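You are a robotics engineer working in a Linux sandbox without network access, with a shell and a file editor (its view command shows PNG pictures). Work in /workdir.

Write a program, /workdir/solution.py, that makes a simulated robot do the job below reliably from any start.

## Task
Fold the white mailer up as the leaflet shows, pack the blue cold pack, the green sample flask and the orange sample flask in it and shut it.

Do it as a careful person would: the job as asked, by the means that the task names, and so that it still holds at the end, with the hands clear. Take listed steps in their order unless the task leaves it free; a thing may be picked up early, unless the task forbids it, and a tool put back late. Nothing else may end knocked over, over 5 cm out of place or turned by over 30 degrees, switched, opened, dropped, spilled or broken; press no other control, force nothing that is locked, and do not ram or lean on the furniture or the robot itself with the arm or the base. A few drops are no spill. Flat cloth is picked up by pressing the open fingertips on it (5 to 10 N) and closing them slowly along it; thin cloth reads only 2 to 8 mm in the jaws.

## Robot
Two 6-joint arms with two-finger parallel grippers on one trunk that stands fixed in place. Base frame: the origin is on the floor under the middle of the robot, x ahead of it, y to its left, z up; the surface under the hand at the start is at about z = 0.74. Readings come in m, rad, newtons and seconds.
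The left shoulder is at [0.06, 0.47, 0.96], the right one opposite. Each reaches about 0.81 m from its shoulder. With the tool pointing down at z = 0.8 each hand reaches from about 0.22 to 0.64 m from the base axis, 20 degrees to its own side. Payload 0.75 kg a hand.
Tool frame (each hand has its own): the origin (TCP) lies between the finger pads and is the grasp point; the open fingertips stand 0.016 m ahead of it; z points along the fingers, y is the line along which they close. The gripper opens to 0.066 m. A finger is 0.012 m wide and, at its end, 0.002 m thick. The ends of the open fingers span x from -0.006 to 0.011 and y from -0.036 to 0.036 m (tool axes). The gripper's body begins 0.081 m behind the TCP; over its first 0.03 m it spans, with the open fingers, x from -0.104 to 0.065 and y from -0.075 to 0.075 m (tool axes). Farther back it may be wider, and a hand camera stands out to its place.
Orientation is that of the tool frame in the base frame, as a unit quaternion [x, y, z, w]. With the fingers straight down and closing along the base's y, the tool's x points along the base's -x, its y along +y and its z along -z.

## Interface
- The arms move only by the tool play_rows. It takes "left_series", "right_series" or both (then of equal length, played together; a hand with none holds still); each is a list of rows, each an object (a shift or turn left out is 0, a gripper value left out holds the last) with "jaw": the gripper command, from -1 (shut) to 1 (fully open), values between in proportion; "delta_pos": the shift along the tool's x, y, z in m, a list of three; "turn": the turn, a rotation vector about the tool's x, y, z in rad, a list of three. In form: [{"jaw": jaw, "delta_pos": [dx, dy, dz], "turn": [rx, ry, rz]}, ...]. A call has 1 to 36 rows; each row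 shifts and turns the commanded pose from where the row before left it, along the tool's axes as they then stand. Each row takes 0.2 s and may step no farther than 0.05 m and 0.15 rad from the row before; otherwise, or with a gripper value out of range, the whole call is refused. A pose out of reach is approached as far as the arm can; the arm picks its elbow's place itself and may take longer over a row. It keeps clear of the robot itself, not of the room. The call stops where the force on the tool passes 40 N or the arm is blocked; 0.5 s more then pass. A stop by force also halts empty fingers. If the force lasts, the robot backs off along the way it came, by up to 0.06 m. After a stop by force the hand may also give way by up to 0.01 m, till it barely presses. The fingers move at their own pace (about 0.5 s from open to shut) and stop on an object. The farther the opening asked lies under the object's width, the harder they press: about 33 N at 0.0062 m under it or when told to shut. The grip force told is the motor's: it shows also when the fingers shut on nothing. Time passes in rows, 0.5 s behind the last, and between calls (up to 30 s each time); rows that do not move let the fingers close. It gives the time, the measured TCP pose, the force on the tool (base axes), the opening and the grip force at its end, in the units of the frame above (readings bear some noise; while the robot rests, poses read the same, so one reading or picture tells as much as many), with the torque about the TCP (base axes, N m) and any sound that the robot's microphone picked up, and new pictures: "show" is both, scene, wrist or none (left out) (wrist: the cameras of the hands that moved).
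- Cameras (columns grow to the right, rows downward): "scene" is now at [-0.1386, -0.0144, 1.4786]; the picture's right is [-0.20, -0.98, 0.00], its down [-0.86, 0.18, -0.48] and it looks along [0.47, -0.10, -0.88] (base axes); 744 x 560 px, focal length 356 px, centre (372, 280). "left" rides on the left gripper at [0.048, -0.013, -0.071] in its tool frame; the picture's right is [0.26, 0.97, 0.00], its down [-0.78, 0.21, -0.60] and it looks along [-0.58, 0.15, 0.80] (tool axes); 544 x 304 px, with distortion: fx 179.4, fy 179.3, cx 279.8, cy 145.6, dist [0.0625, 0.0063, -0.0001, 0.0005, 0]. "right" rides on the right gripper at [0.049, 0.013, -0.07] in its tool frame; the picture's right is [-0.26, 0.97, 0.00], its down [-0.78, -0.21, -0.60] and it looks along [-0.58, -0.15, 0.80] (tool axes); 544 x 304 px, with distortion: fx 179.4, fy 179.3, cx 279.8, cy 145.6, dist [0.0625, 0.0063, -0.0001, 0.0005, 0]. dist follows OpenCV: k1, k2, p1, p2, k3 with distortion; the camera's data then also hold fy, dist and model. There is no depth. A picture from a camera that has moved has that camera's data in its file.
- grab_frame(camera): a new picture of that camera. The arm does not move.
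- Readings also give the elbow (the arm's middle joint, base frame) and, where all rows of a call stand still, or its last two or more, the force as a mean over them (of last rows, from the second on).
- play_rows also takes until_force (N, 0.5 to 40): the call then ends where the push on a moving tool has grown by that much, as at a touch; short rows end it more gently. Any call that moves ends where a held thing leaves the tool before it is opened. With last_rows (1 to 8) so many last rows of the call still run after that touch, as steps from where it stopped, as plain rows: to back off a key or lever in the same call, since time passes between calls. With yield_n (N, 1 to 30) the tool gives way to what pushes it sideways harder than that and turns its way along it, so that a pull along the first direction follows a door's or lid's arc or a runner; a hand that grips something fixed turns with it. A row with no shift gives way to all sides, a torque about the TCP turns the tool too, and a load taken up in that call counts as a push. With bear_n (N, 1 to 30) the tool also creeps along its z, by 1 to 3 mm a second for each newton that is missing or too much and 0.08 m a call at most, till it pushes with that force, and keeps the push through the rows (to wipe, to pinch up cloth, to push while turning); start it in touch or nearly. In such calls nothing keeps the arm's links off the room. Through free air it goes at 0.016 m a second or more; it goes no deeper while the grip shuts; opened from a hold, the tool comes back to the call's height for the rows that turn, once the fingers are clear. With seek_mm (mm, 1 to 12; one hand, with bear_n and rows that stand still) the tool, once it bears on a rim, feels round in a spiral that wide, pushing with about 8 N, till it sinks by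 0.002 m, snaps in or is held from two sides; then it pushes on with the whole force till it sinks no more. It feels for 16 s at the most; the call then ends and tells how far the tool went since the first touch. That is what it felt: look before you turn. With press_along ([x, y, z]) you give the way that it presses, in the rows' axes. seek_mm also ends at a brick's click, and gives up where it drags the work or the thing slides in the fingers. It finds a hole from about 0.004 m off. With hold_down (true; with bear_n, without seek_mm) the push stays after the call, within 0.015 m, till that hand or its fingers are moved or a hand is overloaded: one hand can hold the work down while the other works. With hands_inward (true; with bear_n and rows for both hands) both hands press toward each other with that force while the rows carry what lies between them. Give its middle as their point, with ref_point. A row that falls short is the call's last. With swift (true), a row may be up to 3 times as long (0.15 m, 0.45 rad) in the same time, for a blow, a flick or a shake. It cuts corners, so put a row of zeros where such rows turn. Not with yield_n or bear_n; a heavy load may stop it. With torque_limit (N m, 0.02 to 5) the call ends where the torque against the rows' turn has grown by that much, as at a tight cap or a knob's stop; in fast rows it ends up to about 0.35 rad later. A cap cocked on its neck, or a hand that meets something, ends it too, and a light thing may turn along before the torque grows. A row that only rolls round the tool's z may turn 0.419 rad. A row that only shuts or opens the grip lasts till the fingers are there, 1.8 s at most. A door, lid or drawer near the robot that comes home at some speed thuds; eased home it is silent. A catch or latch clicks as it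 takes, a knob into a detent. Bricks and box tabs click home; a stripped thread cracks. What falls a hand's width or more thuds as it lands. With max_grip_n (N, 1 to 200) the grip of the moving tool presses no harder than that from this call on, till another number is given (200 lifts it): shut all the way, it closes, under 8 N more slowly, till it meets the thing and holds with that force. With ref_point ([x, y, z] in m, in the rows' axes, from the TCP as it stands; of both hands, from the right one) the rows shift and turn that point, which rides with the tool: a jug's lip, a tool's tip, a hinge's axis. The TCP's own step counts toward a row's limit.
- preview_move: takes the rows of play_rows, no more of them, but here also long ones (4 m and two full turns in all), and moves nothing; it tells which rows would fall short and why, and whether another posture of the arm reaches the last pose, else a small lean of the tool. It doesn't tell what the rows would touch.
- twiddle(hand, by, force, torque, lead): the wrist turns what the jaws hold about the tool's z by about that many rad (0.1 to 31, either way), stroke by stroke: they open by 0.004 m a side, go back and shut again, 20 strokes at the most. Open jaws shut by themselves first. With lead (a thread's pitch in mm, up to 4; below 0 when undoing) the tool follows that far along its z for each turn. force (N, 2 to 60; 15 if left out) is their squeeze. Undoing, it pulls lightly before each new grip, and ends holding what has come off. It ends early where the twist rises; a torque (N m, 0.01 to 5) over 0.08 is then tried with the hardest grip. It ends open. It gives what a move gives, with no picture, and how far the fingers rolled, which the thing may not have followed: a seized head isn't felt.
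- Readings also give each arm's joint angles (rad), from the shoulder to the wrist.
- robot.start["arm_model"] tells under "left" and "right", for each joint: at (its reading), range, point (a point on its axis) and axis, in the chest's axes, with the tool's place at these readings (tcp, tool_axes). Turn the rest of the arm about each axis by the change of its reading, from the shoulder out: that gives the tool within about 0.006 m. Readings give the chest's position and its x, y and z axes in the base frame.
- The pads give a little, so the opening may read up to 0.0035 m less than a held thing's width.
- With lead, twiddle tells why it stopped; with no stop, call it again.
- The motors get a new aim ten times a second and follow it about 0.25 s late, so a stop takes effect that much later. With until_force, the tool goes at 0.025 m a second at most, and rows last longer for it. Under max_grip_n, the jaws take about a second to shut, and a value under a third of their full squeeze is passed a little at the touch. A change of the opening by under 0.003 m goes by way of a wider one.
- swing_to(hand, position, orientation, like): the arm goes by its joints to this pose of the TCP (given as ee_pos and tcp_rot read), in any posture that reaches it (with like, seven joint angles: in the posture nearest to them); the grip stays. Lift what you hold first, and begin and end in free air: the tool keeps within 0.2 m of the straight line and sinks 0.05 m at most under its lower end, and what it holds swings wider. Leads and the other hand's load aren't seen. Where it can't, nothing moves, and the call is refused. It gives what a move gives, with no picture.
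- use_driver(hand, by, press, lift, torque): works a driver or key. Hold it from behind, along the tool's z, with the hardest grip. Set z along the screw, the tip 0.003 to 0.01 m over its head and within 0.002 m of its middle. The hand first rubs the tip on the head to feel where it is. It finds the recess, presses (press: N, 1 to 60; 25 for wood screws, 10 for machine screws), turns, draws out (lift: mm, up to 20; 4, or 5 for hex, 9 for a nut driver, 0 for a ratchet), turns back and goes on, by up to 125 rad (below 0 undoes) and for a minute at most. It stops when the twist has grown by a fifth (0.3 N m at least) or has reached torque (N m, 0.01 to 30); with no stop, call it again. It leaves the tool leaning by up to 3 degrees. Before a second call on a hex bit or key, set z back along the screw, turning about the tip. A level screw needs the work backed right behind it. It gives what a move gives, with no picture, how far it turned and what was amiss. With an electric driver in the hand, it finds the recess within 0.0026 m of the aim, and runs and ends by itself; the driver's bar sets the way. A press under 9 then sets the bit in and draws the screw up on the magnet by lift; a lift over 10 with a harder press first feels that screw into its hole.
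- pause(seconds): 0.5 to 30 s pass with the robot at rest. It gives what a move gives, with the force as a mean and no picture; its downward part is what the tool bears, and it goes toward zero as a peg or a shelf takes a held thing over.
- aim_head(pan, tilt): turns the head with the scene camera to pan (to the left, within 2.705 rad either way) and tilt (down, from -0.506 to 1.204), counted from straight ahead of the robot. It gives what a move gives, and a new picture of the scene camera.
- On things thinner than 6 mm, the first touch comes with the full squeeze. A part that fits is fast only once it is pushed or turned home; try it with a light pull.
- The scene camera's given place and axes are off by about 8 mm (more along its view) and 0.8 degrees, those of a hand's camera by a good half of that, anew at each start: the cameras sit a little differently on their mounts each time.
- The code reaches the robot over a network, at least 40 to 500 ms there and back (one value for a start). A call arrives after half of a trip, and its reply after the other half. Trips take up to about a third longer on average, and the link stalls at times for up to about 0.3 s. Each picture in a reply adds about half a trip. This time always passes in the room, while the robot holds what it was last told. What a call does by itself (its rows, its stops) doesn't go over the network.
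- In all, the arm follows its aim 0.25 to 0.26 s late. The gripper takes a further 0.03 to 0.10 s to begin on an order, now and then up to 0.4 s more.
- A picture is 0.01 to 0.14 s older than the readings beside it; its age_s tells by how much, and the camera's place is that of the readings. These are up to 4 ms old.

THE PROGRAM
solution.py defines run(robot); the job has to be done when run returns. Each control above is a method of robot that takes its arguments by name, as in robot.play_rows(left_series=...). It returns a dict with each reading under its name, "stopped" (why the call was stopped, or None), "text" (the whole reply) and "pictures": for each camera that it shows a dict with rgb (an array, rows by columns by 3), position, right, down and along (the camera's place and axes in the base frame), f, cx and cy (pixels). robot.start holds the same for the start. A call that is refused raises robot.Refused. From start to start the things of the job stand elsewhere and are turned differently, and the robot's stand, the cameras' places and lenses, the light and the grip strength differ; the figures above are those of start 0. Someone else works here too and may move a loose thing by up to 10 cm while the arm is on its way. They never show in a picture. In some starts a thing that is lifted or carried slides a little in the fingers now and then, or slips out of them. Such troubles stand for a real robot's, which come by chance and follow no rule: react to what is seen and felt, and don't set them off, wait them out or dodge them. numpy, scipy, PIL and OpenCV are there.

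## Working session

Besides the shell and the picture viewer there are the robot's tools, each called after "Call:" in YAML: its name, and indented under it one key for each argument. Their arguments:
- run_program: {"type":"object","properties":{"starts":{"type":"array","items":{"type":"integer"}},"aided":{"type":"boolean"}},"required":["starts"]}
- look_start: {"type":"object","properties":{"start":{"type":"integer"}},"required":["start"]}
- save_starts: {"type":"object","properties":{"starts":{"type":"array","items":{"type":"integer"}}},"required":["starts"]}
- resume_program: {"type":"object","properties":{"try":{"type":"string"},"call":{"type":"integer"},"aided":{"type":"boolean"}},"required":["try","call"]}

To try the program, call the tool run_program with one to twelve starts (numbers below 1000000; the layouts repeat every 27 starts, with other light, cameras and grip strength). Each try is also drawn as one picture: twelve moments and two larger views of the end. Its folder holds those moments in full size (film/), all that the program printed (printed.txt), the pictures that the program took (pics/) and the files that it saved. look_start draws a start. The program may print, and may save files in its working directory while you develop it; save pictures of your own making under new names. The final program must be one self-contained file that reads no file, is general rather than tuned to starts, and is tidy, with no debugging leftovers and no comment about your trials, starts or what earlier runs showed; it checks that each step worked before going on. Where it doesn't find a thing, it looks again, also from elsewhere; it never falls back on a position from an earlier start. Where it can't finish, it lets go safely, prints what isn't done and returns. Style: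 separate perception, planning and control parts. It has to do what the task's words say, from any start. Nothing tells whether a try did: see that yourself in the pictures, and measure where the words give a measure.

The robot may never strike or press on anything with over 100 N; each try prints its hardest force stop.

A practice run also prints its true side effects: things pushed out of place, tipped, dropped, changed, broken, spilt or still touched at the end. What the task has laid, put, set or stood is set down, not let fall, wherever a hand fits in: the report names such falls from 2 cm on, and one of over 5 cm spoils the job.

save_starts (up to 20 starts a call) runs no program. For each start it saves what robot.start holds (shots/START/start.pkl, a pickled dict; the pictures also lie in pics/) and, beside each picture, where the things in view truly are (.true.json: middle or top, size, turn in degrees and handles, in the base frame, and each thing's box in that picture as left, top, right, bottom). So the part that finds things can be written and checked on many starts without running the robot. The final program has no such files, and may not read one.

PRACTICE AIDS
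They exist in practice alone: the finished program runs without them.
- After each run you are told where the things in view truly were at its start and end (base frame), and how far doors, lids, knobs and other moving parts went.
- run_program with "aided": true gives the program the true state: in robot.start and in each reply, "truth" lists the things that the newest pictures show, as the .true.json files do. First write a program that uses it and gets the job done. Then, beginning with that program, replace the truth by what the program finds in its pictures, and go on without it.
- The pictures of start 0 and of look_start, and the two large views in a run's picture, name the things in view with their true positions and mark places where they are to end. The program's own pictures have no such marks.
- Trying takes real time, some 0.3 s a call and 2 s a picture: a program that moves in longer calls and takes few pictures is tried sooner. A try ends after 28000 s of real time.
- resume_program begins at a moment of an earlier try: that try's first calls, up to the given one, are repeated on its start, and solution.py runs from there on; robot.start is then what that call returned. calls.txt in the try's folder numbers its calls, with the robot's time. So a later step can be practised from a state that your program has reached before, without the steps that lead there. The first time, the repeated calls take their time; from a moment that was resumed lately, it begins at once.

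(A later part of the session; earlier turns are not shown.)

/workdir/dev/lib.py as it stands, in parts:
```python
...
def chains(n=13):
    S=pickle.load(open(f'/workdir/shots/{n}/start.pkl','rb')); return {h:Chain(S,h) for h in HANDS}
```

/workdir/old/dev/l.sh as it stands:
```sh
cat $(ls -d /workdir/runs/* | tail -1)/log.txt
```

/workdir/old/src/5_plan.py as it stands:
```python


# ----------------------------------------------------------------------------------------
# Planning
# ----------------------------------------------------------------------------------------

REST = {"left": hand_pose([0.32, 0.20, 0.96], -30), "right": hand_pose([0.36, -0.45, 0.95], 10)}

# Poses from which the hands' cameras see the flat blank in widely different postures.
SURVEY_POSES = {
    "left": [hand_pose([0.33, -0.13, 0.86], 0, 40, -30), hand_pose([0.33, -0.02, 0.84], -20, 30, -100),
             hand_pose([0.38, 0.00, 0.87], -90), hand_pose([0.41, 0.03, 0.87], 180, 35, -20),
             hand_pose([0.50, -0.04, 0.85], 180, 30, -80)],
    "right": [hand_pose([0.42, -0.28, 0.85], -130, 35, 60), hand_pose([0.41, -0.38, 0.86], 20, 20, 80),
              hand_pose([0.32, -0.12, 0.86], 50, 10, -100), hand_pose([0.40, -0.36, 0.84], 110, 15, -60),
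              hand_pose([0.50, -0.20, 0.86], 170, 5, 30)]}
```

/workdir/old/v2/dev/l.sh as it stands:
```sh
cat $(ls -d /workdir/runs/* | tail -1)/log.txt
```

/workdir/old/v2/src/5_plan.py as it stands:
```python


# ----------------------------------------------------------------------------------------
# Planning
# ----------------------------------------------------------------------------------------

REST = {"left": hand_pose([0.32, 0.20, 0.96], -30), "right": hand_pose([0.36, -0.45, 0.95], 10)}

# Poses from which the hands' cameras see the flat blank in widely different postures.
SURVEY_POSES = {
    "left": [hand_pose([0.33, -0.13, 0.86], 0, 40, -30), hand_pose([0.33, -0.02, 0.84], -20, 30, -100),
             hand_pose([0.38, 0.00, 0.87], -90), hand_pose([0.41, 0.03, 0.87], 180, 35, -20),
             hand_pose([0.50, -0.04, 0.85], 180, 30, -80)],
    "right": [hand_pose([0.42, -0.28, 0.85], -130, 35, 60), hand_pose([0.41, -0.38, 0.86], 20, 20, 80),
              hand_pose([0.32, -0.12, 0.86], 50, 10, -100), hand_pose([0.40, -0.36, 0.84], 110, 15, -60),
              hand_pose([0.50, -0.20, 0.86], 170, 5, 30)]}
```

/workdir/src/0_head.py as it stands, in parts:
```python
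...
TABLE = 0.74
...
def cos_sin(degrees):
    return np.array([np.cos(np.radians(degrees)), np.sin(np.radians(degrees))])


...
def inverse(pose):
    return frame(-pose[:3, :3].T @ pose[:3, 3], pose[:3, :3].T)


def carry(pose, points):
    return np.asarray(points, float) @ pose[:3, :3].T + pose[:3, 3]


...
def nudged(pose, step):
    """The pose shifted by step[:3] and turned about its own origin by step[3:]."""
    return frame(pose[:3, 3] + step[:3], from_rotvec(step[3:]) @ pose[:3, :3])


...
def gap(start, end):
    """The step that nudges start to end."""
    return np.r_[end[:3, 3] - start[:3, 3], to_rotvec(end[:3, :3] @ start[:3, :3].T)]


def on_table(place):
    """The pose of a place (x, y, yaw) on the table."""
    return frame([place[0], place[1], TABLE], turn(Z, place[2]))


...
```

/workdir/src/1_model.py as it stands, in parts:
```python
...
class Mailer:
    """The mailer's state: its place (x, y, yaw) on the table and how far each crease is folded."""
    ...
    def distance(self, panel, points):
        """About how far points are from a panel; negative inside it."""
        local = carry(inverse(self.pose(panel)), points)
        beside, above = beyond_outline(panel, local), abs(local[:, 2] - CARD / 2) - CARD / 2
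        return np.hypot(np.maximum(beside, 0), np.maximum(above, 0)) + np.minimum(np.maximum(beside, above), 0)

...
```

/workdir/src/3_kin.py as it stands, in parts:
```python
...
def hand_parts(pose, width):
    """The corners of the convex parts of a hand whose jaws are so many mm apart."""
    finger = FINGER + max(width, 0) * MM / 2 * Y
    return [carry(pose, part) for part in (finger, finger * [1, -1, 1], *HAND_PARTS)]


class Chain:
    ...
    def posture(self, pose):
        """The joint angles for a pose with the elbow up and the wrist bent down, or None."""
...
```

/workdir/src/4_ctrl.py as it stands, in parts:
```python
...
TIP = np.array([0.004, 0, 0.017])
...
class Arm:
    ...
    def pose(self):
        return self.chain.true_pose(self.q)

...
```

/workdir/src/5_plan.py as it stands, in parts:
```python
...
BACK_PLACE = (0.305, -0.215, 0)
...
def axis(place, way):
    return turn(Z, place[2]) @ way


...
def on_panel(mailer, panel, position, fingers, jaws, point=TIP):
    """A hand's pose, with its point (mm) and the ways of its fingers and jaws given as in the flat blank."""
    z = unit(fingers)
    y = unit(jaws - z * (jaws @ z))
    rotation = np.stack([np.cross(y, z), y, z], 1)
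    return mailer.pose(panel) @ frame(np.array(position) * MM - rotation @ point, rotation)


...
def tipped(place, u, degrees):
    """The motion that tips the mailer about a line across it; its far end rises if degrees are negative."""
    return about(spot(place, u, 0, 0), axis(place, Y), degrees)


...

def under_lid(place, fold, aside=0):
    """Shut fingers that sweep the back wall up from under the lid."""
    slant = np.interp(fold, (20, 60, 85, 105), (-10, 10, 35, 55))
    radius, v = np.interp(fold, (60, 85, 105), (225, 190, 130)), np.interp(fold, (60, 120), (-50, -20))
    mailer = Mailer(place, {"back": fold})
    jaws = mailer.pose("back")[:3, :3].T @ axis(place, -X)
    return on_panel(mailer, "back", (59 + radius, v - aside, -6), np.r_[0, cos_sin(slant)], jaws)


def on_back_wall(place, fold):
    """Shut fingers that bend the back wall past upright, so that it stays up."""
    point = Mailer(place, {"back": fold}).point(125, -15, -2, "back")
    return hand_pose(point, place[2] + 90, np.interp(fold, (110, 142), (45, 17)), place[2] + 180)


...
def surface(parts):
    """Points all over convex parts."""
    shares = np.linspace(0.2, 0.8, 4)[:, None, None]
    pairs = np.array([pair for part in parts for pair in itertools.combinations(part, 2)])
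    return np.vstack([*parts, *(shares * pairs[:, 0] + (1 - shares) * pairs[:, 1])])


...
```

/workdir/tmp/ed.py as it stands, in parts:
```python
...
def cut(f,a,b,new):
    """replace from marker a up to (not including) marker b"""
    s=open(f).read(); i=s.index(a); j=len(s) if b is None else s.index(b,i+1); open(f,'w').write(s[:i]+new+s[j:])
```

```bash
cd /workdir; cat src/4_ctrl.py; cat dev/h2.py
```

```text
# ----------------------------------------------------------------------------------------
# Control
# ----------------------------------------------------------------------------------------

ROW_TIME = 0.2
SHUT, OPEN, FULL_GRIP = 0, 66, 200
ROW_SHIFT, ROW_TURN, ROWS_PER_CALL = 0.042, 0.135, 36
DOWN = np.diag([-1.0, 1.0, -1.0])
TIP = np.array([0.004, 0, 0.017])


def hand_pose(position, heading=0, lean=0, toward=0, point=TIP):
    """The tool's pose with its point at a position.

    The hand's camera looks along the bearing heading and the jaws close across it; the
    fingers lean from straight down toward the bearing toward.
    """
    rotation = turn(turn(Z, toward) @ -Y, lean) @ turn(Z, heading) @ DOWN
    return frame(position - rotation @ point, rotation)


def fingertip(side, width=OPEN):
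    """One fingertip in the tool's frame, with the jaws so many mm apart."""
    return TIP + side * width * MM / 2 * Y


def jaw_command(width):
    return float(np.clip(2 * width * MM / OPENING - 1, -1, 1))


class Arm:
    """One arm: where it is, where it is meant to go, and the rows queued for it.

    The joints are soft and have friction. So the motors are aimed ahead of the goal: by the
    friction's dead band in the direction of travel, and by the give that yields a wanted push.
    Openings of the jaws are given in mm.
    """

    STIFFNESS = np.array([43, 265, 227, 10.4, 37, 10.4])
    DEAD_BAND = np.array([5, 10, 6, 2, 2, 4]) * 1e-3

    def __init__(self, hand, start):
        self.hand, self.chain = hand, Chain(start, hand)
        self.pushing_point, self.holds = TIP, None
        self.take(start)
        self.resync()

    def take(self, reply):
        rotation = Rotation.from_quat(reply[self.hand + "_tcp_rot"]).as_matrix()
        self.read = frame(reply[self.hand + "_ee_pos"], rotation)
        self.q = self.chain.read_joints(self.read, np.array(reply[self.hand + "_joint angles"])[Chain.JOINTS])
        self.force = np.array(reply[self.hand + "_ft_force"])
        self.width = reply[self.hand + "_grip_width"] / MM

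    def resync(self):
        """Take the place where the arm has got to as its goal and as the motors' aim."""
        self.sent_q = self.aim_q = self.goal_q = self.q
        self.lead, self.push, self.rows = np.zeros(6), np.zeros(3), []

    def drop_rows(self):
        """Forget the queued rows, and take the place where the arm has got to as its goal."""
        self.rows, self.goal_q, self.aim_q = [], self.q, self.sent_q
        self.lead, self.push = np.zeros(6), np.zeros(3)

    @property
    def pose(self):
        return self.chain.true_pose(self.q)

    @property
    def tip(self):
        return carry(self.pose, TIP)

    @property
    def goal(self):
        return self.chain.true_pose(self.goal_q)

    def _step(self, q, jaw=None):
        """Queue one step of the goal; it takes more than one row only where one is too short."""
        self.lead = np.clip(self.lead + 3 * (q - self.goal_q), -self.DEAD_BAND, self.DEAD_BAND)
        self.goal_q = q
        pose, jacobian, _ = self.chain.links(q)
        wrench = np.r_[self.push, np.cross(pose[:3, :3] @ self.pushing_point, self.push)]
        start, end = self.aim_q, q + self.lead + jacobian.T @ wrench / self.STIFFNESS
        step = gap(self.chain.read_pose(start), self.chain.read_pose(end))
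        count = int(max(np.linalg.norm(step[:3]) / 0.048, np.linalg.norm(step[3:]) / 0.146)) + 1
        self.rows += [(start + share * (end - start), jaw) for share in np.arange(1, count + 1) / count]
        self.aim_q = end

    def send(self, count):
        """The first queued rows in the robot's form, as steps from the motors' last aim."""
        series = []
        for aim_q, jaw in self.rows[:count]:
            while True:
                step = inverse(self.chain.read_pose(self.sent_q)) @ self.chain.read_pose(aim_q)
                shift, rotation = step[:3, 3], to_rotvec(step[:3, :3])
                if np.linalg.norm(shift) < 0.0495 and np.linalg.norm(rotation) < 0.149:
                    break
                aim_q = 0.9 * aim_q + 0.1 * self.sent_q
            self.sent_q = aim_q
            series.append({"delta_pos": shift.tolist(), "turn": rotation.tolist(),
                           **({} if jaw is None else {"jaw": jaw_command(jaw)})})
        return series

    def line(self, pose, speed=0.15, jaw=None, push=None, rows=1):
        """Queue a straight move of the tool, along which its push changes to the given force."""
        start, first_push = self.goal, self.push
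        step = gap(start, pose)
        count = int(np.ceil(max(np.linalg.norm(step[:3]) / (speed * ROW_TIME), np.linalg.norm(step[3:]) / ROW_TURN, rows)))
        for share in np.arange(1, count + 1) / count:
            q, miss = self.chain.joints(nudged(start, share * step), self.goal_q)
            require(miss < 3 * MM, f"the {self.hand} hand cannot reach {pose[:3, 3].round(3)}")
            if push is not None:
                self.push = first_push + share * (push - first_push)
            self._step(q, jaw)
        return self

    def shift(self, by, **how):
        return self.line(shifted(self.goal, by), **how)

    def bear(self, push, rows=1):
        return self.line(self.goal, push=push, rows=rows)

    def swing(self, end, jaw=None):
        """Queue a move by the joints, through free air, to the joint angles end; at half the pace with a load."""
        path = np.linspace(self.goal_q, end, 25)
        poses = [self.chain.read_pose(q) for q in path]
        steps = np.array([gap(a, b) for a, b in zip(poses, poses[1:])])
        rows = np.maximum(np.linalg.norm(steps[:, :3], axis=1) / ROW_SHIFT, np.linalg.norm(steps[:, 3:], axis=1) / ROW_TURN)
        rows = np.r_[0, np.cumsum(rows + 1e-6)] * (2 if self.holds else 1)
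        for at in np.linspace(0, rows[-1], int(rows[-1]) + 2)[1:]:
            self._step(np.array([np.interp(at, rows, joint) for joint in path.T]), jaw)
        return self

    def wait(self, rows=1, jaw=None):
        self.rows += [(self.aim_q, jaw)] * rows
        return self

    def learn(self, share):
        """Put a share of what the last free move fell short by down to the motors' aim."""
        self.sent_q = self.aim_q = self.aim_q - share * (self.goal_q - self.q)
        self.lead = np.clip(self.lead + 3 * (self.goal_q - self.q), -self.DEAD_BAND, self.DEAD_BAND)

    def miss(self):
        return np.linalg.norm(self.tip - carry(self.goal, TIP))

    def parts(self):
        return self.chain.parts(self.q, self.width)


def keep_in_step(*arms):
    count = max(len(arm.rows) for arm in arms)
    for arm in arms:
        arm.wait(count - len(arm.rows))


class Rig:
    """Both arms and the cameras."""

    def __init__(self, robot):
        self.robot, self.clicks = robot, 0
        self.arms = {hand: Arm(hand, robot.start) for hand in HANDS}
        pictures = robot.start["pictures"]
        self.mounts = {hand: find_mount(pictures[hand], inverse(arm.read) @ told_pose(pictures[hand]))
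                       for hand, arm in self.arms.items()}
        self.scene_pose = told_pose(pictures["scene"])

    def _send(self, arms, options):
        series = {arm.hand + "_series": arm.send(ROWS_PER_CALL) for arm in arms}
        reply = self.robot.play_rows(**series, **options)
        self.clicks += reply["text"].count("click")
        for arm in self.arms.values():
            arm.take(reply)
        return reply

    def play(self, **options):
        """Play the queued rows of both arms. Returns why they were stopped, or None."""
        moving = [arm for arm in self.arms.values() if arm.rows]
        keep_in_step(*moving)
        for _ in range(len(moving[0].rows) + 8):
            reply = self._send(moving, options)
            stopped, done = reply["stopped"], ROWS_PER_CALL
            short = re.search(r"(left|right) hand out of reach\D*(\d+)", reply["text"])
            if stopped and ("left the tool" not in stopped or any(arm.holds in ITEMS for arm in moving)):
                break
            if stopped:
                # Card that springs off the fingers ends a call too, and slackens both arms: go on from there.
                done = int(re.search(r"row (\d+)", stopped)[1]) - 1
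                for arm in self.arms.values():
                    arm.sent_q = arm.q
                    arm.wait()
                    if arm not in moving:
                        self._send([arm.wait()], {})
                        arm.rows = []
            elif short:
                done = int(short[2])
                for arm in moving:
                    arm.sent_q = arm.q if arm.hand == short[1] else arm.rows[done - 1][0]
            for arm in moving:
                arm.rows = arm.rows[done:]
            if not moving[0].rows:
                return None
        for arm in self.arms.values():
            arm.resync()
        return stopped

    def act(self, **options):
        """Play rows that nothing should stop."""
        stopped = self.play(**options)
        require(not stopped, f"a move was {stopped}")

    def move(self, within=None):
        """Play rows that lead through free air; within is how many mm the fingertips may miss by."""
        moving = [arm for arm in self.arms.values() if arm.rows]
        for _ in range(4):
            self.act()
            off = [arm for arm in moving if within and arm.miss() > within * MM]
            for arm in moving:
                arm.learn(0.9 if arm in off else 0.3)
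            if not off:
                return
            moving = [arm.shift(NONE) for arm in off]
        self.act()

    def press(self, arm, force, within=3):
        """Play the queued rows, then have an arm bear down with a force."""
        for _ in range(4):
            if not arm.rows:
                if abs(force - arm.force[2]) < within:
                    return
                arm.bear(arm.push - np.clip(0.85 * (force - arm.force[2]), -12, 12) * Z)
            self.act()

    def follow(self, arm, strokes, speed=0.08, rows=1):
        """Lead a hand along strokes, with a halt after each. A stroke is a list of poses with openings."""
        for stroke in strokes:
            for pose, jaw in stroke:
                arm.line(pose, speed, jaw, rows=rows)
            self.act()

    def lower(self, arm, pose):
        """Lower a hand to a pose, or only till it touches down. A true touch is felt twice at one height."""
        for _ in range(4):
            height = arm.tip[2]
            arm.line(pose, 0.025)
            if not self.play(until_force=10) or height - arm.tip[2] < 3 * MM:
                return

    def view(self, camera):
        pose = self.scene_pose if camera == "scene" else self.arms[camera].pose @ self.mounts[camera]
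        return View(self.robot.grab_frame(camera=camera)["pictures"][camera], pose)


# ------------------------------------------------------------------ dev harness
import sys, os, pickle, time, glob, traceback
np.set_printoptions(precision=1, suppress=True, linewidth=220)
SHORT={'front wall':'F','back wall':'B','left front ear':'LFe','right front ear':'RFe','left back ear':'LBe','right back ear':'RBe','left outer wall':'Lo','left wall top':'Lt','left inner wall':'Li','right outer wall':'Ro','right wall top':'Rt','right inner wall':'Ri','lid':'lid','left lid wing':'Lw','right lid wing':'Rw','tuck flap':'flap'}
LONG={'F':'front','B':'back','LFe':'left front ear','RFe':'right front ear','LBe':'left back ear','RBe':'right back ear','Lo':'left outer','Lt':'left top','Li':'left inner','Ro':'right outer','Rt':'right top','Ri':'right inner','lid':'lid','Lw':'left wing','Rw':'right wing','flap':'flap'}
ABBR={v:k for k,v in LONG.items()}
PIV={'left outer wall':(0,93),'right outer wall':(0,-93),'back wall':(59,0),'front wall':(-59,0)}
def tplace(r):
    T={t['name']:t for t in r.get('truth',[])}
    if 'white mailer' not in T: return None
    m=T['white mailer']; A=[(0,0)]; B=[m['centre'][:2]]
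    for k,v in PIV.items():
        if 'white mailer '+k in T: A.append(v); B.append(T['white mailer '+k]['pivot'][:2])
    A=np.array(A)*MM; B=np.array(B); a=A-A.mean(0); b=B-B.mean(0)
    yaw=np.degrees(np.arctan2((a[:,0]*b[:,1]-a[:,1]*b[:,0]).sum(),(a*b).sum())) if len(A)>2 else wrap(m['yaw']+90)
    return np.r_[B.mean(0)-turn(Z,yaw)[:2,:2]@A.mean(0),yaw]
def tang(r):
    T={t['name']:t for t in r.get('truth',[])}
    return {v:T['white mailer '+k]['now'] for k,v in SHORT.items() if 'white mailer '+k in T}
def pl(p): return '-' if p is None else f'({p[0]*1e3:.0f} {p[1]*1e3:.0f} {p[2]:.1f})'
class H: inject=(); job=None; n=0; last={}; t=0; out=None; gauge=None; watch=(); stage=''; t0=time.time(); px=None
def log(*a): print(*a,file=H.out,flush=True)
def gauged(p):
    if p is None or H.gauge is None: return p
    T=H.gauge@on_table(p); return np.r_[T[:2,3],bearing(T[:,0])]
def where(depth=2):
    fs=[f for f in traceback.extract_stack()[:-1] if f.name in JOBFN]
    return '>'.join(f.name for f in fs[-depth:])
def tstr(r):
    p=tplace(r); T={t['name']:t for t in r.get('truth',[])}
    return pl(gauged(p))+(f" tilt {T['white mailer']['tilt']}" if p is not None and T['white mailer']['tilt']>1 else '')+''.join(f' {k}={v:.0f}' for k,v in tang(r).items() if abs(v)>=1.5)
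class Proxy:
    def __init__(s,robot): s._r=robot; s.start=robot.start; s.Refused=robot.Refused
    def __getattr__(s,name):
        f=getattr(s._r,name)
        def call(**k):
            job=H.job; w=where(); watch=name=='play_rows' and any(x in where(9).split('>') for x in H.watch)
            r=f(**k,**({'show':'scene'} if watch else {})); H.n+=1; H.last=r; H.t=r.get('time_s',H.t)
            if name=='play_rows' and job:
                o=f"  #{H.n} {w}"; P=gauged(tplace(r)) if watch else None
                if P is None and job.mailer: P=job.place
                inb=(lambda p:(carry(inverse(on_table(P)),p)*1e3).round().astype(int)) if P is not None else (lambda p:((p-TABLE*Z)*1e3).round().astype(int))
                for h,a in job.arms.items():
                    if h+'_series' in k:
                        a.take(r); o+=f" {h[0].upper()}{len(k[h+'_series'])} {inb(a.tip)} e{inb(a.tip)-inb(carry(a.goal,TIP))} F{a.force.round().astype(int)} w{a.width:.1f}"
                extra=[l[:150] for l in r['text'].split('\n') if any(x in l for x in ('heard','out of reach'))]
                if r.get('stopped'): extra.append(r['stopped'][:110])
                log(re.sub(' +',' ',o).replace('[ ','['),tstr(r) if watch else '',*(['!!']+extra if extra else []))
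            if r.get('pictures') and job:
                for c,p in r['pictures'].items():
                    pose=job.rig.scene_pose if c=='scene' else job.arms[c].pose@job.rig.mounts[c]
                    pickle.dump(dict(n=H.n,cam=c,pic=p,pose=pose,truth=r.get('truth'),arms={h:(a.pose,a.width*MM,a.q) for h,a in job.arms.items()},gauge=H.gauge,
                        mailer=job.mailer and (job.place,job.mailer.folds)),open(f'shot{H.n:03d}_{c}.pkl','wb'))
            if name=='play_rows':
                for inj in H.inject:
                    if inj[0] in where(9).split('>') and (len(inj)<3 or inj[2] in where(9)):
                        inj[1]-=1
                        if inj[1]==0:
                            for a in job.arms.values(): a.take(r)
                            log(f'T #{H.n} INJECTED',where(4)); raise Trouble('injected')
            return r
        return call
JOBFN={k for c in (Bench,Job) for k in vars(c)}-{'run','attempt','__init__'}
class Pk(pickle.Pickler):
    def persistent_id(s,o):
        if isinstance(o,Proxy): return 'robot'
        if isinstance(o,Item): return 'item:'+o.name
        if isinstance(o,type) and globals().get(o.__name__) is o and o.__module__==Job.__module__: return 'cls:'+o.__name__
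class Up(pickle.Unpickler):
    def persistent_load(s,i):
        return H.px if i=='robot' else globals()[i[4:]] if i[:4]=='cls:' else next(x for x in ITEMS if x.name==i[5:])
def checkpoint(job,index):
    r=job.rig.robot.pause(seconds=.5)
    with open(f'ck{H.n:03d}.pkl','wb') as f: Pk(f).dump(dict(job=job,index=index,n=H.n,gauge=H.gauge))
    pickle.dump(np.r_[r['left_ee_pos'],r['right_ee_pos'],r['time_s']*1e-4],open(f'key{H.n:03d}.pkl','wb'))
def _wrap(cls,name):
    def deco(g):
        f=getattr(cls,name); setattr(cls,name,lambda s,*a,**k: g(f,s,*a,**k))
    return deco
@_wrap(Tracker,'locate')
def _(f,s,*a):
    r=f(s,*a); H.misfits=getattr(H,'misfits',[])+[round(r[1],3)]; return r
@_wrap(Bench,'look')
def _(f,job,doubts=(),*a,**k):
    H.misfits=[]
    try: f(job,doubts,*a,**k)
    finally:
        p=gauged(tplace(H.last)); A=tang(H.last)
        log(f'L #{H.n} t{H.t:.0f} {where(3).replace(">look","")}',pl(job.place),'err',pl(None if p is None else job.place-p),*[f"{ABBR[c]}={job.mailer.folds[c]:.0f}/{A.get(ABBR[c],np.nan):.0f}" for c in dict(doubts)],'mis',*H.misfits,'|',
            *[f'{k}={v:.0f}' for k,v in A.items() if LONG[k] not in dict(doubts) and abs(v-job.mailer.folds[LONG[k]])>4])
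_spot=spot_item
def spot_item(view,palette,item,*a):
    r=_spot(view,palette,item,*a); t=[t for t in H.last.get('truth',[]) if t['name'] in item.name]; p=gauged([*t[0]['centre'][:2],t[0]['yaw']]) if t else None
    log(f'I #{H.n}',item.name.split()[1],list(H.last.get('pictures',[])),pl(r),'true',pl(p),t[0]['tilt'] if t else ''); return r
_require=require
def require(c,complaint):
    if not c: log(f'T #{H.n} TROUBLE {where(4)}: {complaint}')
    _require(c,complaint)
@_wrap(Space,'route')
def _(f,s,pose):
    t=time.time(); r=f(s,pose); qs=[s.arm.goal_q]+r; ends=[(at[:3,3],s._rooms(at)) for at in (s.arm.goal,pose)]; lack=max(s._lack(a,b,ends) for a,b in zip(qs,qs[1:]))
    if lack>.004 or len(r)>1: log(('R ' if lack>.01 else '  ')+f'route {where()} {s.arm.hand} legs {len(r)} lack {lack*1e3:.0f} ends {[round(e[1][0]*1e3) for e in ends]} {time.time()-t:.1f}s')
    return r
def layout(s):
    p=tplace(s)
    if p is None: return None
    return min((np.linalg.norm(p[:2]-q[:2]),n) for n,q in pickle.load(open('/workdir/dev/layouts.pkl','rb')).items())[1]
def dev(robot,stop=None,watch=(),tries=4,n=None,inject={}):
    H.out=open('log.txt','w'); H.px=Proxy(robot); H.watch=watch; first=0; s=robot.start
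    if s['time_s']>5:
        key=np.r_[s['left_ee_pos'],s['right_ee_pos'],s['time_s']*1e-4]
        d,f=min((np.linalg.norm(pickle.load(open(f,'rb'))-key),f) for f in glob.glob('/workdir/runs/*/key*.pkl'))
        ck=Up(open(f.replace('key','ck'),'rb')).load(); job,first,H.n,H.gauge=ck['job'],ck['index'],ck['n'],ck['gauge']; log('S resumed',f,round(d,4))
        for a in job.arms.values(): a.take(s)
    else: job=Job(H.px)
    H.inject=[list(i) for i in inject.get(layout(s) if s['time_s']<5 else None,inject.get('all',()))]
    H.job=job; steps=job.steps(); stop=first+n if n else stop
    for i,(name,step) in list(enumerate(steps))[first:stop]:
        if i>first: checkpoint(job,i)
        log(f'S ck#{H.n} t{H.t:.0f} real {time.time()-H.t0:.0f} step {i}: {name}')
        count=[0]
        def once():
            count[0]+=1
            if count[0]>tries: raise StopIteration
            return step()
        try: c=job.attempt(once)
        except StopIteration: c='gave up'
        except Exception: log('T CRASH',traceback.format_exc()); return
        if i==0 and not c and tplace(H.last) is not None: H.gauge=on_table(job.place)@inverse(on_table(tplace(H.last))); log('S blank',pl(job.place),'true',pl(tplace(H.last)))
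        if c: log('T FAILED',name,c); print('FAILED',name,c); return
    if stop: checkpoint(job,stop)
    job.rig.view('scene'); log(f'S END ck#{H.n-1} t{H.t:.0f} real {time.time()-H.t0:.0f}',tstr(H.last))
```

```bash
cd /workdir; ls -t tmp/*.py | head -5; cat $(ls -t tmp/*.py | head -1); cat dev/lib.py; cat dev/l.sh dev/seg.sh
```

```text
tmp/t.py
tmp/e.py
tmp/dbg.py
tmp/t2.py
tmp/ed.py
exec(open('/workdir/dev/lib.py').read())
ch=chains()['right']; body=surface(hand_parts(np.eye(4),0))
def ul(place,fold,slant,radius,v,inw):
    m=Mailer(place,{"back":fold}); jaws=m.pose("back")[:3,:3].T@axis(place,-X)
    f=np.r_[0,cos_sin(slant)]; f=f*np.cos(np.radians(inw))-X*np.sin(np.radians(inw))
    return on_panel(m,"back",(59+radius,v,-6),f,jaws)
def states(pose):
    tip=carry(pose,TIP); out=[]
    for tilt,lid in ((0,6),(5,10),(9,12)):
        T=tipped(BACK_PLACE,-134,-tilt)
        def h(B): return carry(inverse(T@Mailer(BACK_PLACE,{'back':B,'lid':lid}).pose('lid')),tip)[2]+.006
        try: B=optimize.brentq(h,-25,130)
        except Exception: out.append(np.nan); continue
        m=Mailer(BACK_PLACE,{'back':B,'lid':lid}); out.append(m.distance('right wing',carry(inverse(T)@pose,body)).min()*1e3)
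    return np.array(out)
for fold in (15,30,45,60,72,85,100):
    slant=np.interp(fold,(20,60,85,105),(-10,10,35,55)); r=np.interp(fold,(60,85,105),(225,190,130)); v=np.interp(fold,(60,120),(-50,-20))
    print(fold,'now',states(under_lid(BACK_PLACE,fold)).round(),ch.posture(under_lid(BACK_PLACE,fold)))
    for inw,rr in ((12,r),(22,r),(22,r+10),(32,r+10)):
        p=ul(BACK_PLACE,fold,slant,rr,v,inw); q=ch.posture(p); print('   ',inw,round(rr),states(p).round(),q,round((carry(p,body)[:,2].min()-TABLE)*1e3))
import sys,os,pickle,glob,json,numpy as np
exec(compile(''.join(open(f).read() for f in sorted(glob.glob('/workdir/src/[0-9]*_*.py'))),'all','exec'),globals())
np.set_printoptions(precision=2,suppress=True,linewidth=200)
def chains(n=13):
    S=pickle.load(open(f'/workdir/shots/{n}/start.pkl','rb')); return {h:Chain(S,h) for h in HANDS}
# usage: sh dev/l.sh [run number] [grep pattern]
d=$(ls -d /workdir/runs/$1* | tail -1); echo $d; grep -E "${2:-^[A-Z]|!!}" $d/log.txt | sed "s,fold_,,g;s, sample flask,,;s,stopped in row.*passed its limit at,STOP,;s,(the readings.*,,;s,stopped in row.*as much as was asked.*,TOUCH,;s, hand out of reach. approached as far as the arm can: row [0-9]*,,;s,_wall,W,g" | cut -c1-${3:-170}
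# usage: sh dev/seg.sh run from to [width] [sed filter]   (calls from..to)
d=$(ls -d /workdir/runs/$1* | tail -1)
python3 - $d/log.txt $2 $3 ${4:-200} "$5" <<'P'
import sys,re
f,a,b,w,drop=sys.argv[1],int(sys.argv[2]),int(sys.argv[3]),int(sys.argv[4]),sys.argv[5]
for l in open(f):
    m=re.search(r'#(\d+)',l)
    if m and a<=int(m[1])<=b:
        l=re.sub(r'stopped in row.*passed its limit at','STOP',l.strip()); l=re.sub(r'\(the readings.*','',l); l=re.sub(r' hand out of reach. approached as far as the arm can: row \d*','',l)
        l=re.sub(r'(#\d+ )\w+>',r'\1',l); l=l.replace('fold_','').replace('_wall','W').replace('heard: ','').replace(' sample flask','')
        if drop: l=re.sub(r' ('+drop+r')=-?\d+','',l)
        print(l[:w])
P
```

```bash
cd /workdir; cat src/0_head.py src/1_model.py
```

```text
"""Fold the white mailer, pack the cold pack and both flasks into it, and shut it.

Parts: geometry, the mailer's model, perception, kinematics, control, planning, and the job.
Lengths are metres and angles of creases and turns are degrees. Poses are 4 x 4 matrices.
The mailer's own frame lies on the table under the middle of its floor: u points to the
lid, v to the left and w up.
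"""
import itertools
import re

import cv2
import numpy as np
from scipy import ndimage, optimize, spatial
from scipy.spatial.transform import Rotation

TABLE = 0.74
HANDS = ("left", "right")
MM = 0.001


class Trouble(Exception):
    """A step of the job that could not be done."""


def require(condition, complaint):
    if not condition:
        raise Trouble(complaint)


# ----------------------------------------------------------------------------------------
# Geometry
# ----------------------------------------------------------------------------------------

X, Y, Z = np.eye(3)
NONE = np.zeros(3)


def unit(v):
    v = np.asarray(v, float)
    return v / np.linalg.norm(v, axis=-1, keepdims=True)


def cos_sin(degrees):
    return np.array([np.cos(np.radians(degrees)), np.sin(np.radians(degrees))])


def bearing(way):
    return np.degrees(np.arctan2(way[1], way[0]))


def between(start, end, count):
    """So many even steps after start, up to end."""
    return np.linspace(start, end, count + 1)[1:]


def from_rotvec(v):
    return cv2.Rodrigues(np.asarray(v, float))[0]


def to_rotvec(matrix):
    return Rotation.from_matrix(matrix).as_rotvec()


def turn(axis, degrees):
    return from_rotvec(np.asarray(axis, float) * np.radians(degrees))


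def frame(position=(0, 0, 0), rotation=np.eye(3)):
    pose = np.eye(4)
    pose[:3, :3], pose[:3, 3] = rotation, position
    return pose


def inverse(pose):
    return frame(-pose[:3, :3].T @ pose[:3, 3], pose[:3, :3].T)


def carry(pose, points):
    return np.asarray(points, float) @ pose[:3, :3].T + pose[:3, 3]


def shifted(pose, by):
    return frame(pose[:3, 3] + by, pose[:3, :3])


def nudged(pose, step):
    """The pose shifted by step[:3] and turned about its own origin by step[3:]."""
    return frame(pose[:3, 3] + step[:3], from_rotvec(step[3:]) @ pose[:3, :3])


def about(point, axis, degrees):
    """The motion that turns about an axis through a point."""
    rotation = turn(axis, degrees)
    return frame(point - rotation @ point, rotation)


def gap(start, end):
    """The step that nudges start to end."""
    return np.r_[end[:3, 3] - start[:3, 3], to_rotvec(end[:3, :3] @ start[:3, :3].T)]


def on_table(place):
    """The pose of a place (x, y, yaw) on the table."""
    return frame([place[0], place[1], TABLE], turn(Z, place[2]))


def wrap(degrees, period=360):
    return (degrees + period / 2) % period - period / 2


def close_to(place, other, mm, degrees):
    return np.hypot(*np.subtract(place, other)[:2]) < mm * MM and abs(wrap(place[2] - other[2])) < degrees


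# ----------------------------------------------------------------------------------------
# The mailer's model
# ----------------------------------------------------------------------------------------

CARD = 3 * MM

# The left half of the flat blank's outline as (u, v) in mm; None marks a slit between panels.
HALF_OUTLINE = [
    (316.5, 0), (316.5, 58), (314, 68), (308, 74), (299, 76.5), (249, 77.5), (249, 82), (241, 82),
    (220, 146.5), (185, 146.5), (172, 141), (160, 132), (150, 121), (143, 110), (138, 97), (136, 82), None,
    (131, 90), (131, 121), (117, 144.5), (66, 144.5), None,
    (60, 150), (60, 168), (56.5, 170), (56, 175), (53, 248.5),
    (-53, 248.5), (-56, 175), (-56.5, 170), (-60, 168), (-60, 150), None,
    (-66, 144.5), (-117, 144.5), (-131, 121), (-131, 90), (-134, 90), (-134, 15)]


def flat_polygon():
    half = np.array([corner for corner in HALF_OUTLINE if corner]) * MM
    return np.vstack([half, half[::-1] * [1, -1]])


def flat_edges(spacing=4):
    """Points along the flat blank's upper rim, with the rim's outward normals."""
    points, normals = [], []
    for start, end in zip(HALF_OUTLINE, HALF_OUTLINE[1:]):
        if start is None or end is None or np.hypot(*np.subtract(end, start)) < 6:
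            continue
        along = np.subtract(end, start)
        count = int(max(1, np.hypot(*along) // spacing))
        for share in (np.arange(count) + 0.5) / count:
            u, v = start + share * along
            for side in (1, -1):
                points.append([u * MM, side * v * MM, CARD - 0.2 * MM])
                normals.append(unit([along[1], -side * along[0], 0]))
    return np.array(points), np.array(normals)


def mirrored(corners):
    return corners + [(u, -v) for u, v in corners[::-1]]


def lay_out_panels():
    """Each panel's parent, its outline in the flat blank, and the way it extends from its crease.

    An outline begins and ends on the panel's crease. Parents come before their children.
    """
    panels = {"floor": (None, mirrored([(-59, 93), (59, 93)]), None),
              "front": ("floor", mirrored([(-59, 90), (-134, 90)]), -X),
              "back": ("floor", mirrored([(59, 90), (134, 90)]), X),
              "lid": ("back", mirrored([(134, 82), (249, 82)]), X),
              "flap": ("lid", mirrored([(249, 77.5), (299, 76.5), (308, 74), (314, 68), (316.5, 58)]), X)}
    ear = [(62, 90), (62, 141), (66, 144.5), (117, 144.5), (131, 121), (131, 90)]
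    wing = [(136, 82), (138, 97), (143, 110), (150, 121), (160, 132), (172, 141), (185, 146.5), (220, 146.5), (241, 82)]
    for side, sign in SIDES.items():
        for name, parent, outline in (
                ("front ear", "front", [(-u, v) for u, v in ear]), ("back ear", "back", ear), ("wing", "lid", wing),
                ("outer", "floor", [(-60, 93), (-60, 168), (60, 168), (60, 93)]),
                ("top", side + " outer", [(-56.5, 168), (-56, 175), (56, 175), (56.5, 168)]),
                ("inner", side + " top", [(-56, 175), (-53, 248.5), (53, 248.5), (56, 175)])):
            panels[f"{side} {name}"] = (parent, [(u, sign * v) for u, v in outline], sign * Y)
    return {name: (parent, np.array(outline) * MM, way) for name, (parent, outline, way) in panels.items()}


SIDES = {"left": 1, "right": -1}
PANELS = lay_out_panels()


def outward_normals(outline):
    normals = unit(np.roll(outline, -1, 0) - outline)[:, ::-1] * [1, -1]
    return normals * np.sign(((outline - outline.mean(0)) * normals).sum(1))[:, None]


NORMALS = {panel: outward_normals(outline) for panel, (_, outline, _) in PANELS.items()}


def beyond_outline(panel, points):
    """How far points of the flat blank lie outside a panel's outline."""
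    return (points[:, :2] @ NORMALS[panel].T - (PANELS[panel][1] * NORMALS[panel]).sum(1)).max(1)


def rim_points(panel, spacing=6 * MM):
    """Points along a panel's outline in the flat blank, with the outline's outward normals."""
    outline, points, normals = PANELS[panel][1], [], []
    for start, end, normal in zip(outline, np.roll(outline, -1, 0), NORMALS[panel]):
        count = int(np.linalg.norm(end - start) // spacing)
        points += [[*(start + (i + 0.5) / count * (end - start)), CARD / 2] for i in range(count)]
        normals += [[*normal, 0]] * count
    return np.array(points), np.array(normals)


RIMS = {panel: rim_points(panel) for panel in PANELS}


class Mailer:
    """The mailer's state: its place (x, y, yaw) on the table and how far each crease is folded."""

    def __init__(self, place, folds=()):
        self.place = np.array(place, float)
        self.folds = {**dict.fromkeys(list(PANELS)[1:], 0.0), **dict(folds)}
        self._poses = {"floor": on_table(self.place)}

    def with_folds(self, folds):
        return Mailer(self.place, {**self.folds, **folds})

    def at(self, place):
        return Mailer(place, self.folds)

    def pose(self, panel="floor"):
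        """The pose that carries a panel's points from the flat blank to where they are."""
        if panel not in self._poses:
            parent, outline, way = PANELS[panel]
            crease = about(np.r_[outline[0], CARD / 2], np.array([way[1], -way[0], 0]), self.folds[panel])
            self._poses[panel] = self.pose(parent) @ crease
        return self._poses[panel]

    def corners(self, panel):
        outline = PANELS[panel][1]
        return carry(self.pose(panel), np.c_[outline, np.full(len(outline), CARD / 2)])

    def point(self, u, v, w=0, panel="floor"):
        """Where a point of a panel is, given in mm in the flat blank."""
        return carry(self.pose(panel), np.array([u, v, w]) * MM)

    def distance(self, panel, points):
        """About how far points are from a panel; negative inside it."""
        local = carry(inverse(self.pose(panel)), points)
        beside, above = beyond_outline(panel, local), abs(local[:, 2] - CARD / 2) - CARD / 2
        return np.hypot(np.maximum(beside, 0), np.maximum(above, 0)) + np.minimum(np.maximum(beside, above), 0)

    def first_hits(self, eye, points):
        """Per point, how far along the ray from the eye to it a panel is first met: 1 is at the point."""
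        nearest = np.full(len(points), np.inf)
        for panel in PANELS:
            to_panel = inverse(self.pose(panel))
            start = carry(to_panel, eye)
            rays = carry(to_panel, points) - start
            share = (CARD / 2 - start[2]) / (rays[:, 2] + 1e-12)
            hit = (share > 0) & (beyond_outline(panel, start + share[:, None] * rays) < 0)
            nearest = np.where(hit, np.minimum(nearest, share), nearest)
        return nearest


class Item:
    """A flat thing to pack: its sizes in mm, its hue and the least share of it that shows that hue.

    A place (x, y, yaw) of it gives its middle and the way of its length, toward the cap.
    """

    def __init__(self, name, length, width, height, cap, hue, least_colour):
        self.name, self.hue, self.least_colour = name, hue, least_colour
        self.length, self.width, self.height, self.cap = length * MM, width * MM, height * MM, cap * MM

    def __str__(self):
        return self.name

    def bodies(self, place, base=0.0):
        end = self.length / 2
        blocks = [(-end, end - self.cap, self.width / 2), (end - self.cap, end, self.cap / 2)]
        return [carry(on_table(place), [[x, y, base + z] for x in (start, stop) for y in (-side, side)
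                                        for z in (2 * MM, self.height - MM)]) for start, stop, side in blocks if side]


COLD_PACK = Item("the blue cold pack", 90, 55, 17, 0, (-0.86, 0.50), 0.6)
GREEN_FLASK = Item("the green sample flask", 82, 45, 18, 16, (-0.74, -0.67), 0.1)
ORANGE_FLASK = Item("the orange sample flask", 82, 45, 18, 16, (0.68, -0.73), 0.1)
ITEMS = (COLD_PACK, GREEN_FLASK, ORANGE_FLASK)
```

```bash
cd /workdir; cat > tmp/e.py <<'E'
exec(open('/workdir/tmp/ed.py').read())
cut('src/5_plan.py','def under_lid(','def on_back_wall(','''def under_lid(place, fold, aside=0):
    """Shut fingers that sweep the back wall up from under the lid, with the hand beyond the right wing."""
    slant = np.interp(fold, (20, 60, 85, 105), (-10, 10, 35, 55))
    cos, sin = cos_sin(np.interp(fold, (15, 32), (3, 22)))
    radius, v = np.interp(fold, (15, 32, 60, 85, 105), (227, 235, 235, 200, 140)), np.interp(fold, (60, 120), (-50, -20))
    mailer = Mailer(place, {"back": fold})
    jaws = mailer.pose("back")[:3, :3].T @ axis(place, -X)
    return on_panel(mailer, "back", (59 + radius, v - aside, -6), np.r_[-sin, cos * cos_sin(slant)], jaws)


''')
E
cat tmp/ed.py; python3 tmp/e.py; cat > tmp/t.py <<'E'
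exec(open('/workdir/dev/lib.py').read())
ch=chains()['right']; body=surface(hand_parts(np.eye(4),0))
def states(pose):
    tip=carry(pose,TIP); out=[]
    for tilt,lid in ((0,6),(5,10),(9,12)):
        T=tipped(BACK_PLACE,-134,-tilt)
        def h(B): return carry(inverse(T@Mailer(BACK_PLACE,{'back':B,'lid':lid}).pose('lid')),tip)[2]+.006
        try: B=optimize.brentq(h,-25,130)
        except Exception: out.append(np.nan); continue
        m=Mailer(BACK_PLACE,{'back':B,'lid':lid}); out.append(min(m.distance(p,carry(inverse(T)@pose,body)).min()*1e3 for p in('right wing',)))
    return np.array(out)
for d in ((0,0,0),(.012,0,0),(0,.012,0),(.008,0.008,4),(.008,-.008,-4)):
  P=np.array(BACK_PLACE)+d; print(P)
  bad=[(f,a) for f in (15,20,25,30,40,50,60,72,85,100) for a in (0,60,70,110) if ch.posture(under_lid(P,f,a)) is None and (a in (0,70) or f==15)]
  print(' unreachable',bad)
for fold in (15,20,25,30,45,60,72,85,93,100):
    p=under_lid(BACK_PLACE,fold); print(fold,states(p).round(),ch.posture(p),round((carry(p,body)[:,2].min()-TABLE)*1e3))
a=under_lid(BACK_PLACE,100); b=on_back_wall(BACK_PLACE,115); print(ch.posture(b))
for s in np.linspace(0,1,6):
    p=nudged(a,s*gap(a,b)); tip=carry(p,TIP); print(s,(carry(inverse(on_table(BACK_PLACE)),tip)*1e3).round(),states(p).round())
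E
python3 tmp/t.py
```

```text
import re
def sub(f,a,b,n=1):
    s=open(f).read(); assert s.count(a)>=1,(f,a); assert n==0 or s.count(a)==n,(f,a,s.count(a)); open(f,'w').write(s.replace(a,b))
def cut(f,a,b,new):
    """replace from marker a up to (not including) marker b"""
    s=open(f).read(); i=s.index(a); j=len(s) if b is None else s.index(b,i+1); open(f,'w').write(s[:i]+new+s[j:])
[ 0.3  -0.21  0.  ]
 unreachable [(15, 0), (15, 60), (15, 70), (15, 110)]
[ 0.32 -0.21  0.  ]
 unreachable [(15, 0), (15, 60), (15, 70), (15, 110), (20, 0), (20, 70), (25, 0), (25, 70), (30, 0), (30, 70)]
[ 0.3 -0.2  0. ]
 unreachable [(15, 0), (15, 60), (15, 70), (15, 110)]
[ 0.31 -0.21  4.  ]
 unreachable [(15, 0), (15, 60), (15, 70), (15, 110), (20, 0), (20, 70), (25, 0), (25, 70), (30, 0), (30, 70)]
[ 0.31 -0.22 -4.  ]
 unreachable [(15, 110)]
15 [10.  7.  3.] None 11
20 [19. 15. 12.] [-0.01  1.12  1.07  1.34  1.52 -2.18] 33
25 [29. 24. 20.] [-0.    1.12  0.99  1.29  1.61 -2.1 ] 53
30 [37. 31. 31.] [ 0.    1.11  0.91  1.24  1.69 -2.01] 74
45 [37. 31. 25.] [ 0.01  0.91  1.14  1.22  1.71 -2.04] 124
60 [37. 28. 19.] [ 0.02  0.71  1.39  1.19  1.72 -2.08] 163
72 [25. 16. 10.] [ 0.05  0.63  1.52  1.12  1.77 -2.12] 169
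85 [17. 13. 13.] [ 0.12  0.55  1.63  0.99  1.77 -2.09] 169
93 [17. 17. 17.] [ 0.17  0.52  1.69  0.9   1.71 -2.04] 155
100 [22. 23. 23.] [ 0.23  0.51  1.73  0.81  1.64 -1.95] 143
[ 0.53  0.73  1.48  0.33  1.58 -1.15]
0.0 [ 39. -30. 155.] [22. 23. 23.]
0.2 [ 38. -27. 136.] [27. 28. 29.]
0.4 [ 37. -24. 117.] [35. 36. 37.]
0.6000000000000001 [ 36. -21.  99.] [43. 45. 47.]
0.8 [ 35. -18.  80.] [53. 54. 56.]
1.0 [ 34. -15.  63.] [61. 61. nan]
```

```bash
cd /workdir; cat src/3_kin.py | sed -n 1,99p
```

```text
# ----------------------------------------------------------------------------------------
# Kinematics
# ----------------------------------------------------------------------------------------

def block(xs, ys, depths):
    """The corners of a block in the tool's frame, given in mm and by depth behind the fingertips."""
    return np.array([[x, y, 17 - depth] for x in xs for y in ys for depth in depths]) * MM


FINGER = np.vstack([block((-1, 9), (0, 2.4), [0]), block((-27, 27), (0, 28), [64, 89])])
HAND_PARTS = [block((-23, 23), (-75, 75), (89, 117)), block((40, 63), (-25, 25), (87, 107)),
              block((-120, -23), (-25, 25), (107, 152)), block((-32, 32), (-32, 32), (117, 240))]


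def hand_parts(pose, width):
    """The corners of the convex parts of a hand whose jaws are so many mm apart."""
    finger = FINGER + max(width, 0) * MM / 2 * Y
    return [carry(pose, part) for part in (finger, finger * [1, -1, 1], *HAND_PARTS)]


class Chain:
    """One arm's joints, and how far its hand truly lies from where the motors read it."""

    JOINTS = [0, 1, 3, 4, 5, 6]
    # Spread of the errors: joint zeros, shoulder shift, tool shift and tool turn.
    ERROR_SPREAD = np.r_[0.03, 0.01, 0.01, 0.05, 0.035, 0.04, [0.003] * 3, [0.0012] * 3, 0.004, 0.004, 0.01]

    def __init__(self, start, hand):
        model, chest = start["arm_model"][hand], np.array(start["chest position"])
        self.zero = np.array(model["at"])[self.JOINTS]
        self.limits = np.array(model["range"])[self.JOINTS]
        self.points = np.array(model["point"])[self.JOINTS] + chest
        self.axes = unit(np.array(model["axis"])[self.JOINTS])
        axes = Rotation.from_matrix(np.array(model["tool_axes"]).T).as_matrix()
        self.tool = frame(model["tcp"] + chest, axes)
        self.shoulder = self.points[1]
        self.error = np.zeros(len(self.ERROR_SPREAD))

    def links(self, q):
        """The read pose of the tool at joint angles q, its Jacobian and the joints' places."""
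        rotation, shift = np.eye(3), np.zeros(3)
        axes, points = np.empty((6, 3)), np.empty((6, 3))
        for i in range(6):
            axes[i], points[i] = rotation @ self.axes[i], rotation @ self.points[i] + shift
            rotation = rotation @ from_rotvec(self.axes[i] * (q[i] - self.zero[i]))
            shift = points[i] - rotation @ self.points[i]
        pose = frame(shift, rotation) @ self.tool
        return pose, np.vstack([np.cross(axes, pose[:3, 3] - points).T, axes.T]), points

    def read_pose(self, q):
        return self.links(q)[0]

    def true_pose(self, q, error=None):
        error = self.error if error is None else error
        return shifted(self.read_pose(q + error[:6]), error[6:9]) @ frame(error[9:12], from_rotvec(error[12:]))

    def parts(self, q, width):
        """The corners of convex bodies that cover the arm and its hand."""
        pose, points = self.true_pose(q), self.links(q + self.error[:6])[2]
        bones = [points[1], points[2], points[4], carry(pose, [0, 0, -0.16])]
        girth = 0.05 * np.vstack([np.eye(3), -np.eye(3), unit(block((-1, 1), (-1, 1), (16, 18)))])
        return hand_parts(pose, width) + [np.vstack([a + girth, b + girth]) for a, b in zip(bones, bones[1:])]

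    def _solve(self, pose, q, offset):
        weights = np.array([1, 1, 1, 0.2, 0.2, 0.2])
        for _ in range(40):
            now, jacobian, _ = self.links(q + offset)
            miss = gap(now, pose) * weights
            if np.linalg.norm(miss) < 5e-5:
                break
            jacobian = jacobian * weights[:, None]
            step = jacobian.T @ np.linalg.solve(jacobian @ jacobian.T + 2e-5 * np.eye(6), miss)
            q = np.clip(q + step * min(1, 0.4 / abs(step).max()), self.limits[:, 0], self.limits[:, 1])
        return q, np.linalg.norm(miss)

    def read_joints(self, pose, near):
        """The joint angles at which the motors read this pose."""
        return self._solve(pose, near, 0)[0]

    def joints(self, pose, near):
        """The joint angles that truly put the tool at this pose, and by how much they miss it."""
        error = self.error
        flange = shifted(pose @ inverse(frame(error[9:12], from_rotvec(error[12:]))), -error[6:9])
        return self._solve(flange, near, error[:6])

    def posture(self, pose):
        """The joint angles for a pose with the elbow up and the wrist bent down, or None."""
        reach = pose[:3, 3] - 0.2 * pose[:3, 2] - self.shoulder
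        heading = np.arctan2(reach[1], reach[0])
        guess = np.array([heading * self.axes[0][2], 0.4, 1.3, 0, 1.4, 0])
        rest = self.read_pose(guess)[:3, :3]
        roll = rest.T @ pose[:3, :3]
        sense = self.axes[5] @ self.tool[:3, 2]
        guess[5] = np.clip(sense * np.arctan2(roll[1, 0] - roll[0, 1], roll[0, 0] + roll[1, 1]), -2.9, 2.9)
        q, miss = self.joints(pose, guess)
        roomy = min((q - self.limits[:, 0]).min(), (self.limits[:, 1] - q).min()) > 0.08
        return q if miss < 0.001 and roomy and q[2] > 0.25 and q[4] > 0.15 else None
```

```bash
cd /workdir; for r in runs/100_* runs/101_*; do echo $r $(grep -E "^L.*fold_back>slide_by_handle" $r/log.txt | head -1 | cut -c1-120); done; for r in runs/101_*; do echo $r; grep -E "^T" $r/log.txt | cut -c1-150; done
```

```text
runs/100_start0 L #83 t132 fold_back>slide_by_handle (307 -213 0.3) err (-0 0 -0.3) Lo=5/5 Lt=11/14 Li=31/29 mis 0.0 |
runs/100_start1 L #73 t120 fold_back>slide_by_handle (307 -213 0.4) err (0 -0 -0.5) Lo=8/9 Lt=10/14 Li=30/26 mis 0.0 |
runs/100_start2 L #94 t148 fold_back>slide_by_handle (305 -215 0.1) err (-0 -0 -0.2) Lo=7/7 Lt=10/15 Li=31/26 mis 0.0 |
runs/100_start4 L #77 t148 fold_back>slide_by_handle (309 -211 0.6) err (-0 -1 0.4) Lo=9/7 Lt=10/14 Li=30/28 mis 0.0 |
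runs/100_start5 L #77 t143 fold_back>slide_by_handle (305 -216 0.5) err (-1 -0 -0.4) Lo=6/5 Lt=11/14 Li=32/30 mis 0.001 |
runs/100_start7 L #125 t194 fold_back>slide_by_handle (303 -216 -0.1) err (-1 0 0.1) Lo=5/5 Lt=12/16 Li=32/27 mis 0.0 |
runs/100_start8 L #74 t119 fold_back>slide_by_handle (309 -211 0.8) err (0 -0 -0.2) Lo=7/6 Lt=11/14 Li=31/29 mis 0.0 |
runs/100_start9 L #79 t124 fold_back>slide_by_handle (308 -210 0.6) err (-1 -0 0.5) Lo=8/6 Lt=10/14 Li=31/29 mis 0.0 |
runs/101_start0 L #90 t137 fold_back>slide_by_handle (305 -212 -0.1) err (0 0 -0.4) Lo=7/7 Lt=10/14 Li=31/27 mis 0.0 |
runs/101_start1 L #76 t126 fold_back>slide_by_handle (307 -213 0.3) err (0 -0 -0.6) Lo=5/6 Lt=11/14 Li=32/29 mis 0.0 |
runs/101_start2 L #91 t149 fold_back>slide_by_handle (305 -213 -0.1) err (-0 -0 -0.0) Lo=6/6 Lt=11/16 Li=31/26 mis 0.0 |
runs/101_start5 L #100 t186 fold_back>slide_by_handle (309 -213 0.7) err (-1 -0 -0.3) Lo=6/5 Lt=11/14 Li=32/30 mis 0.0 |
runs/101_start0
T CRASH Traceback (most recent call last):
TypeError: _() takes from 2 to 3 positional arguments but 4 were given
runs/101_start1
T CRASH Traceback (most recent call last):
TypeError: _() takes from 2 to 3 positional arguments but 4 were given
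runs/101_start2
T #62 TROUBLE fold_back>take_handle>pinch>check_grip: the left hand has no proper hold of the blank's end
T CRASH Traceback (most recent call last):
TypeError: _() takes from 2 to 3 positional arguments but 4 were given
runs/101_start5
T #72 TROUBLE fold_back>take_handle: the finger did not get under the blank's end
T #108 TROUBLE fold_back: the back wall did not rise
T CRASH Traceback (most recent call last):
TypeError: _() takes from 2 to 3 positional arguments but 4 were given
```

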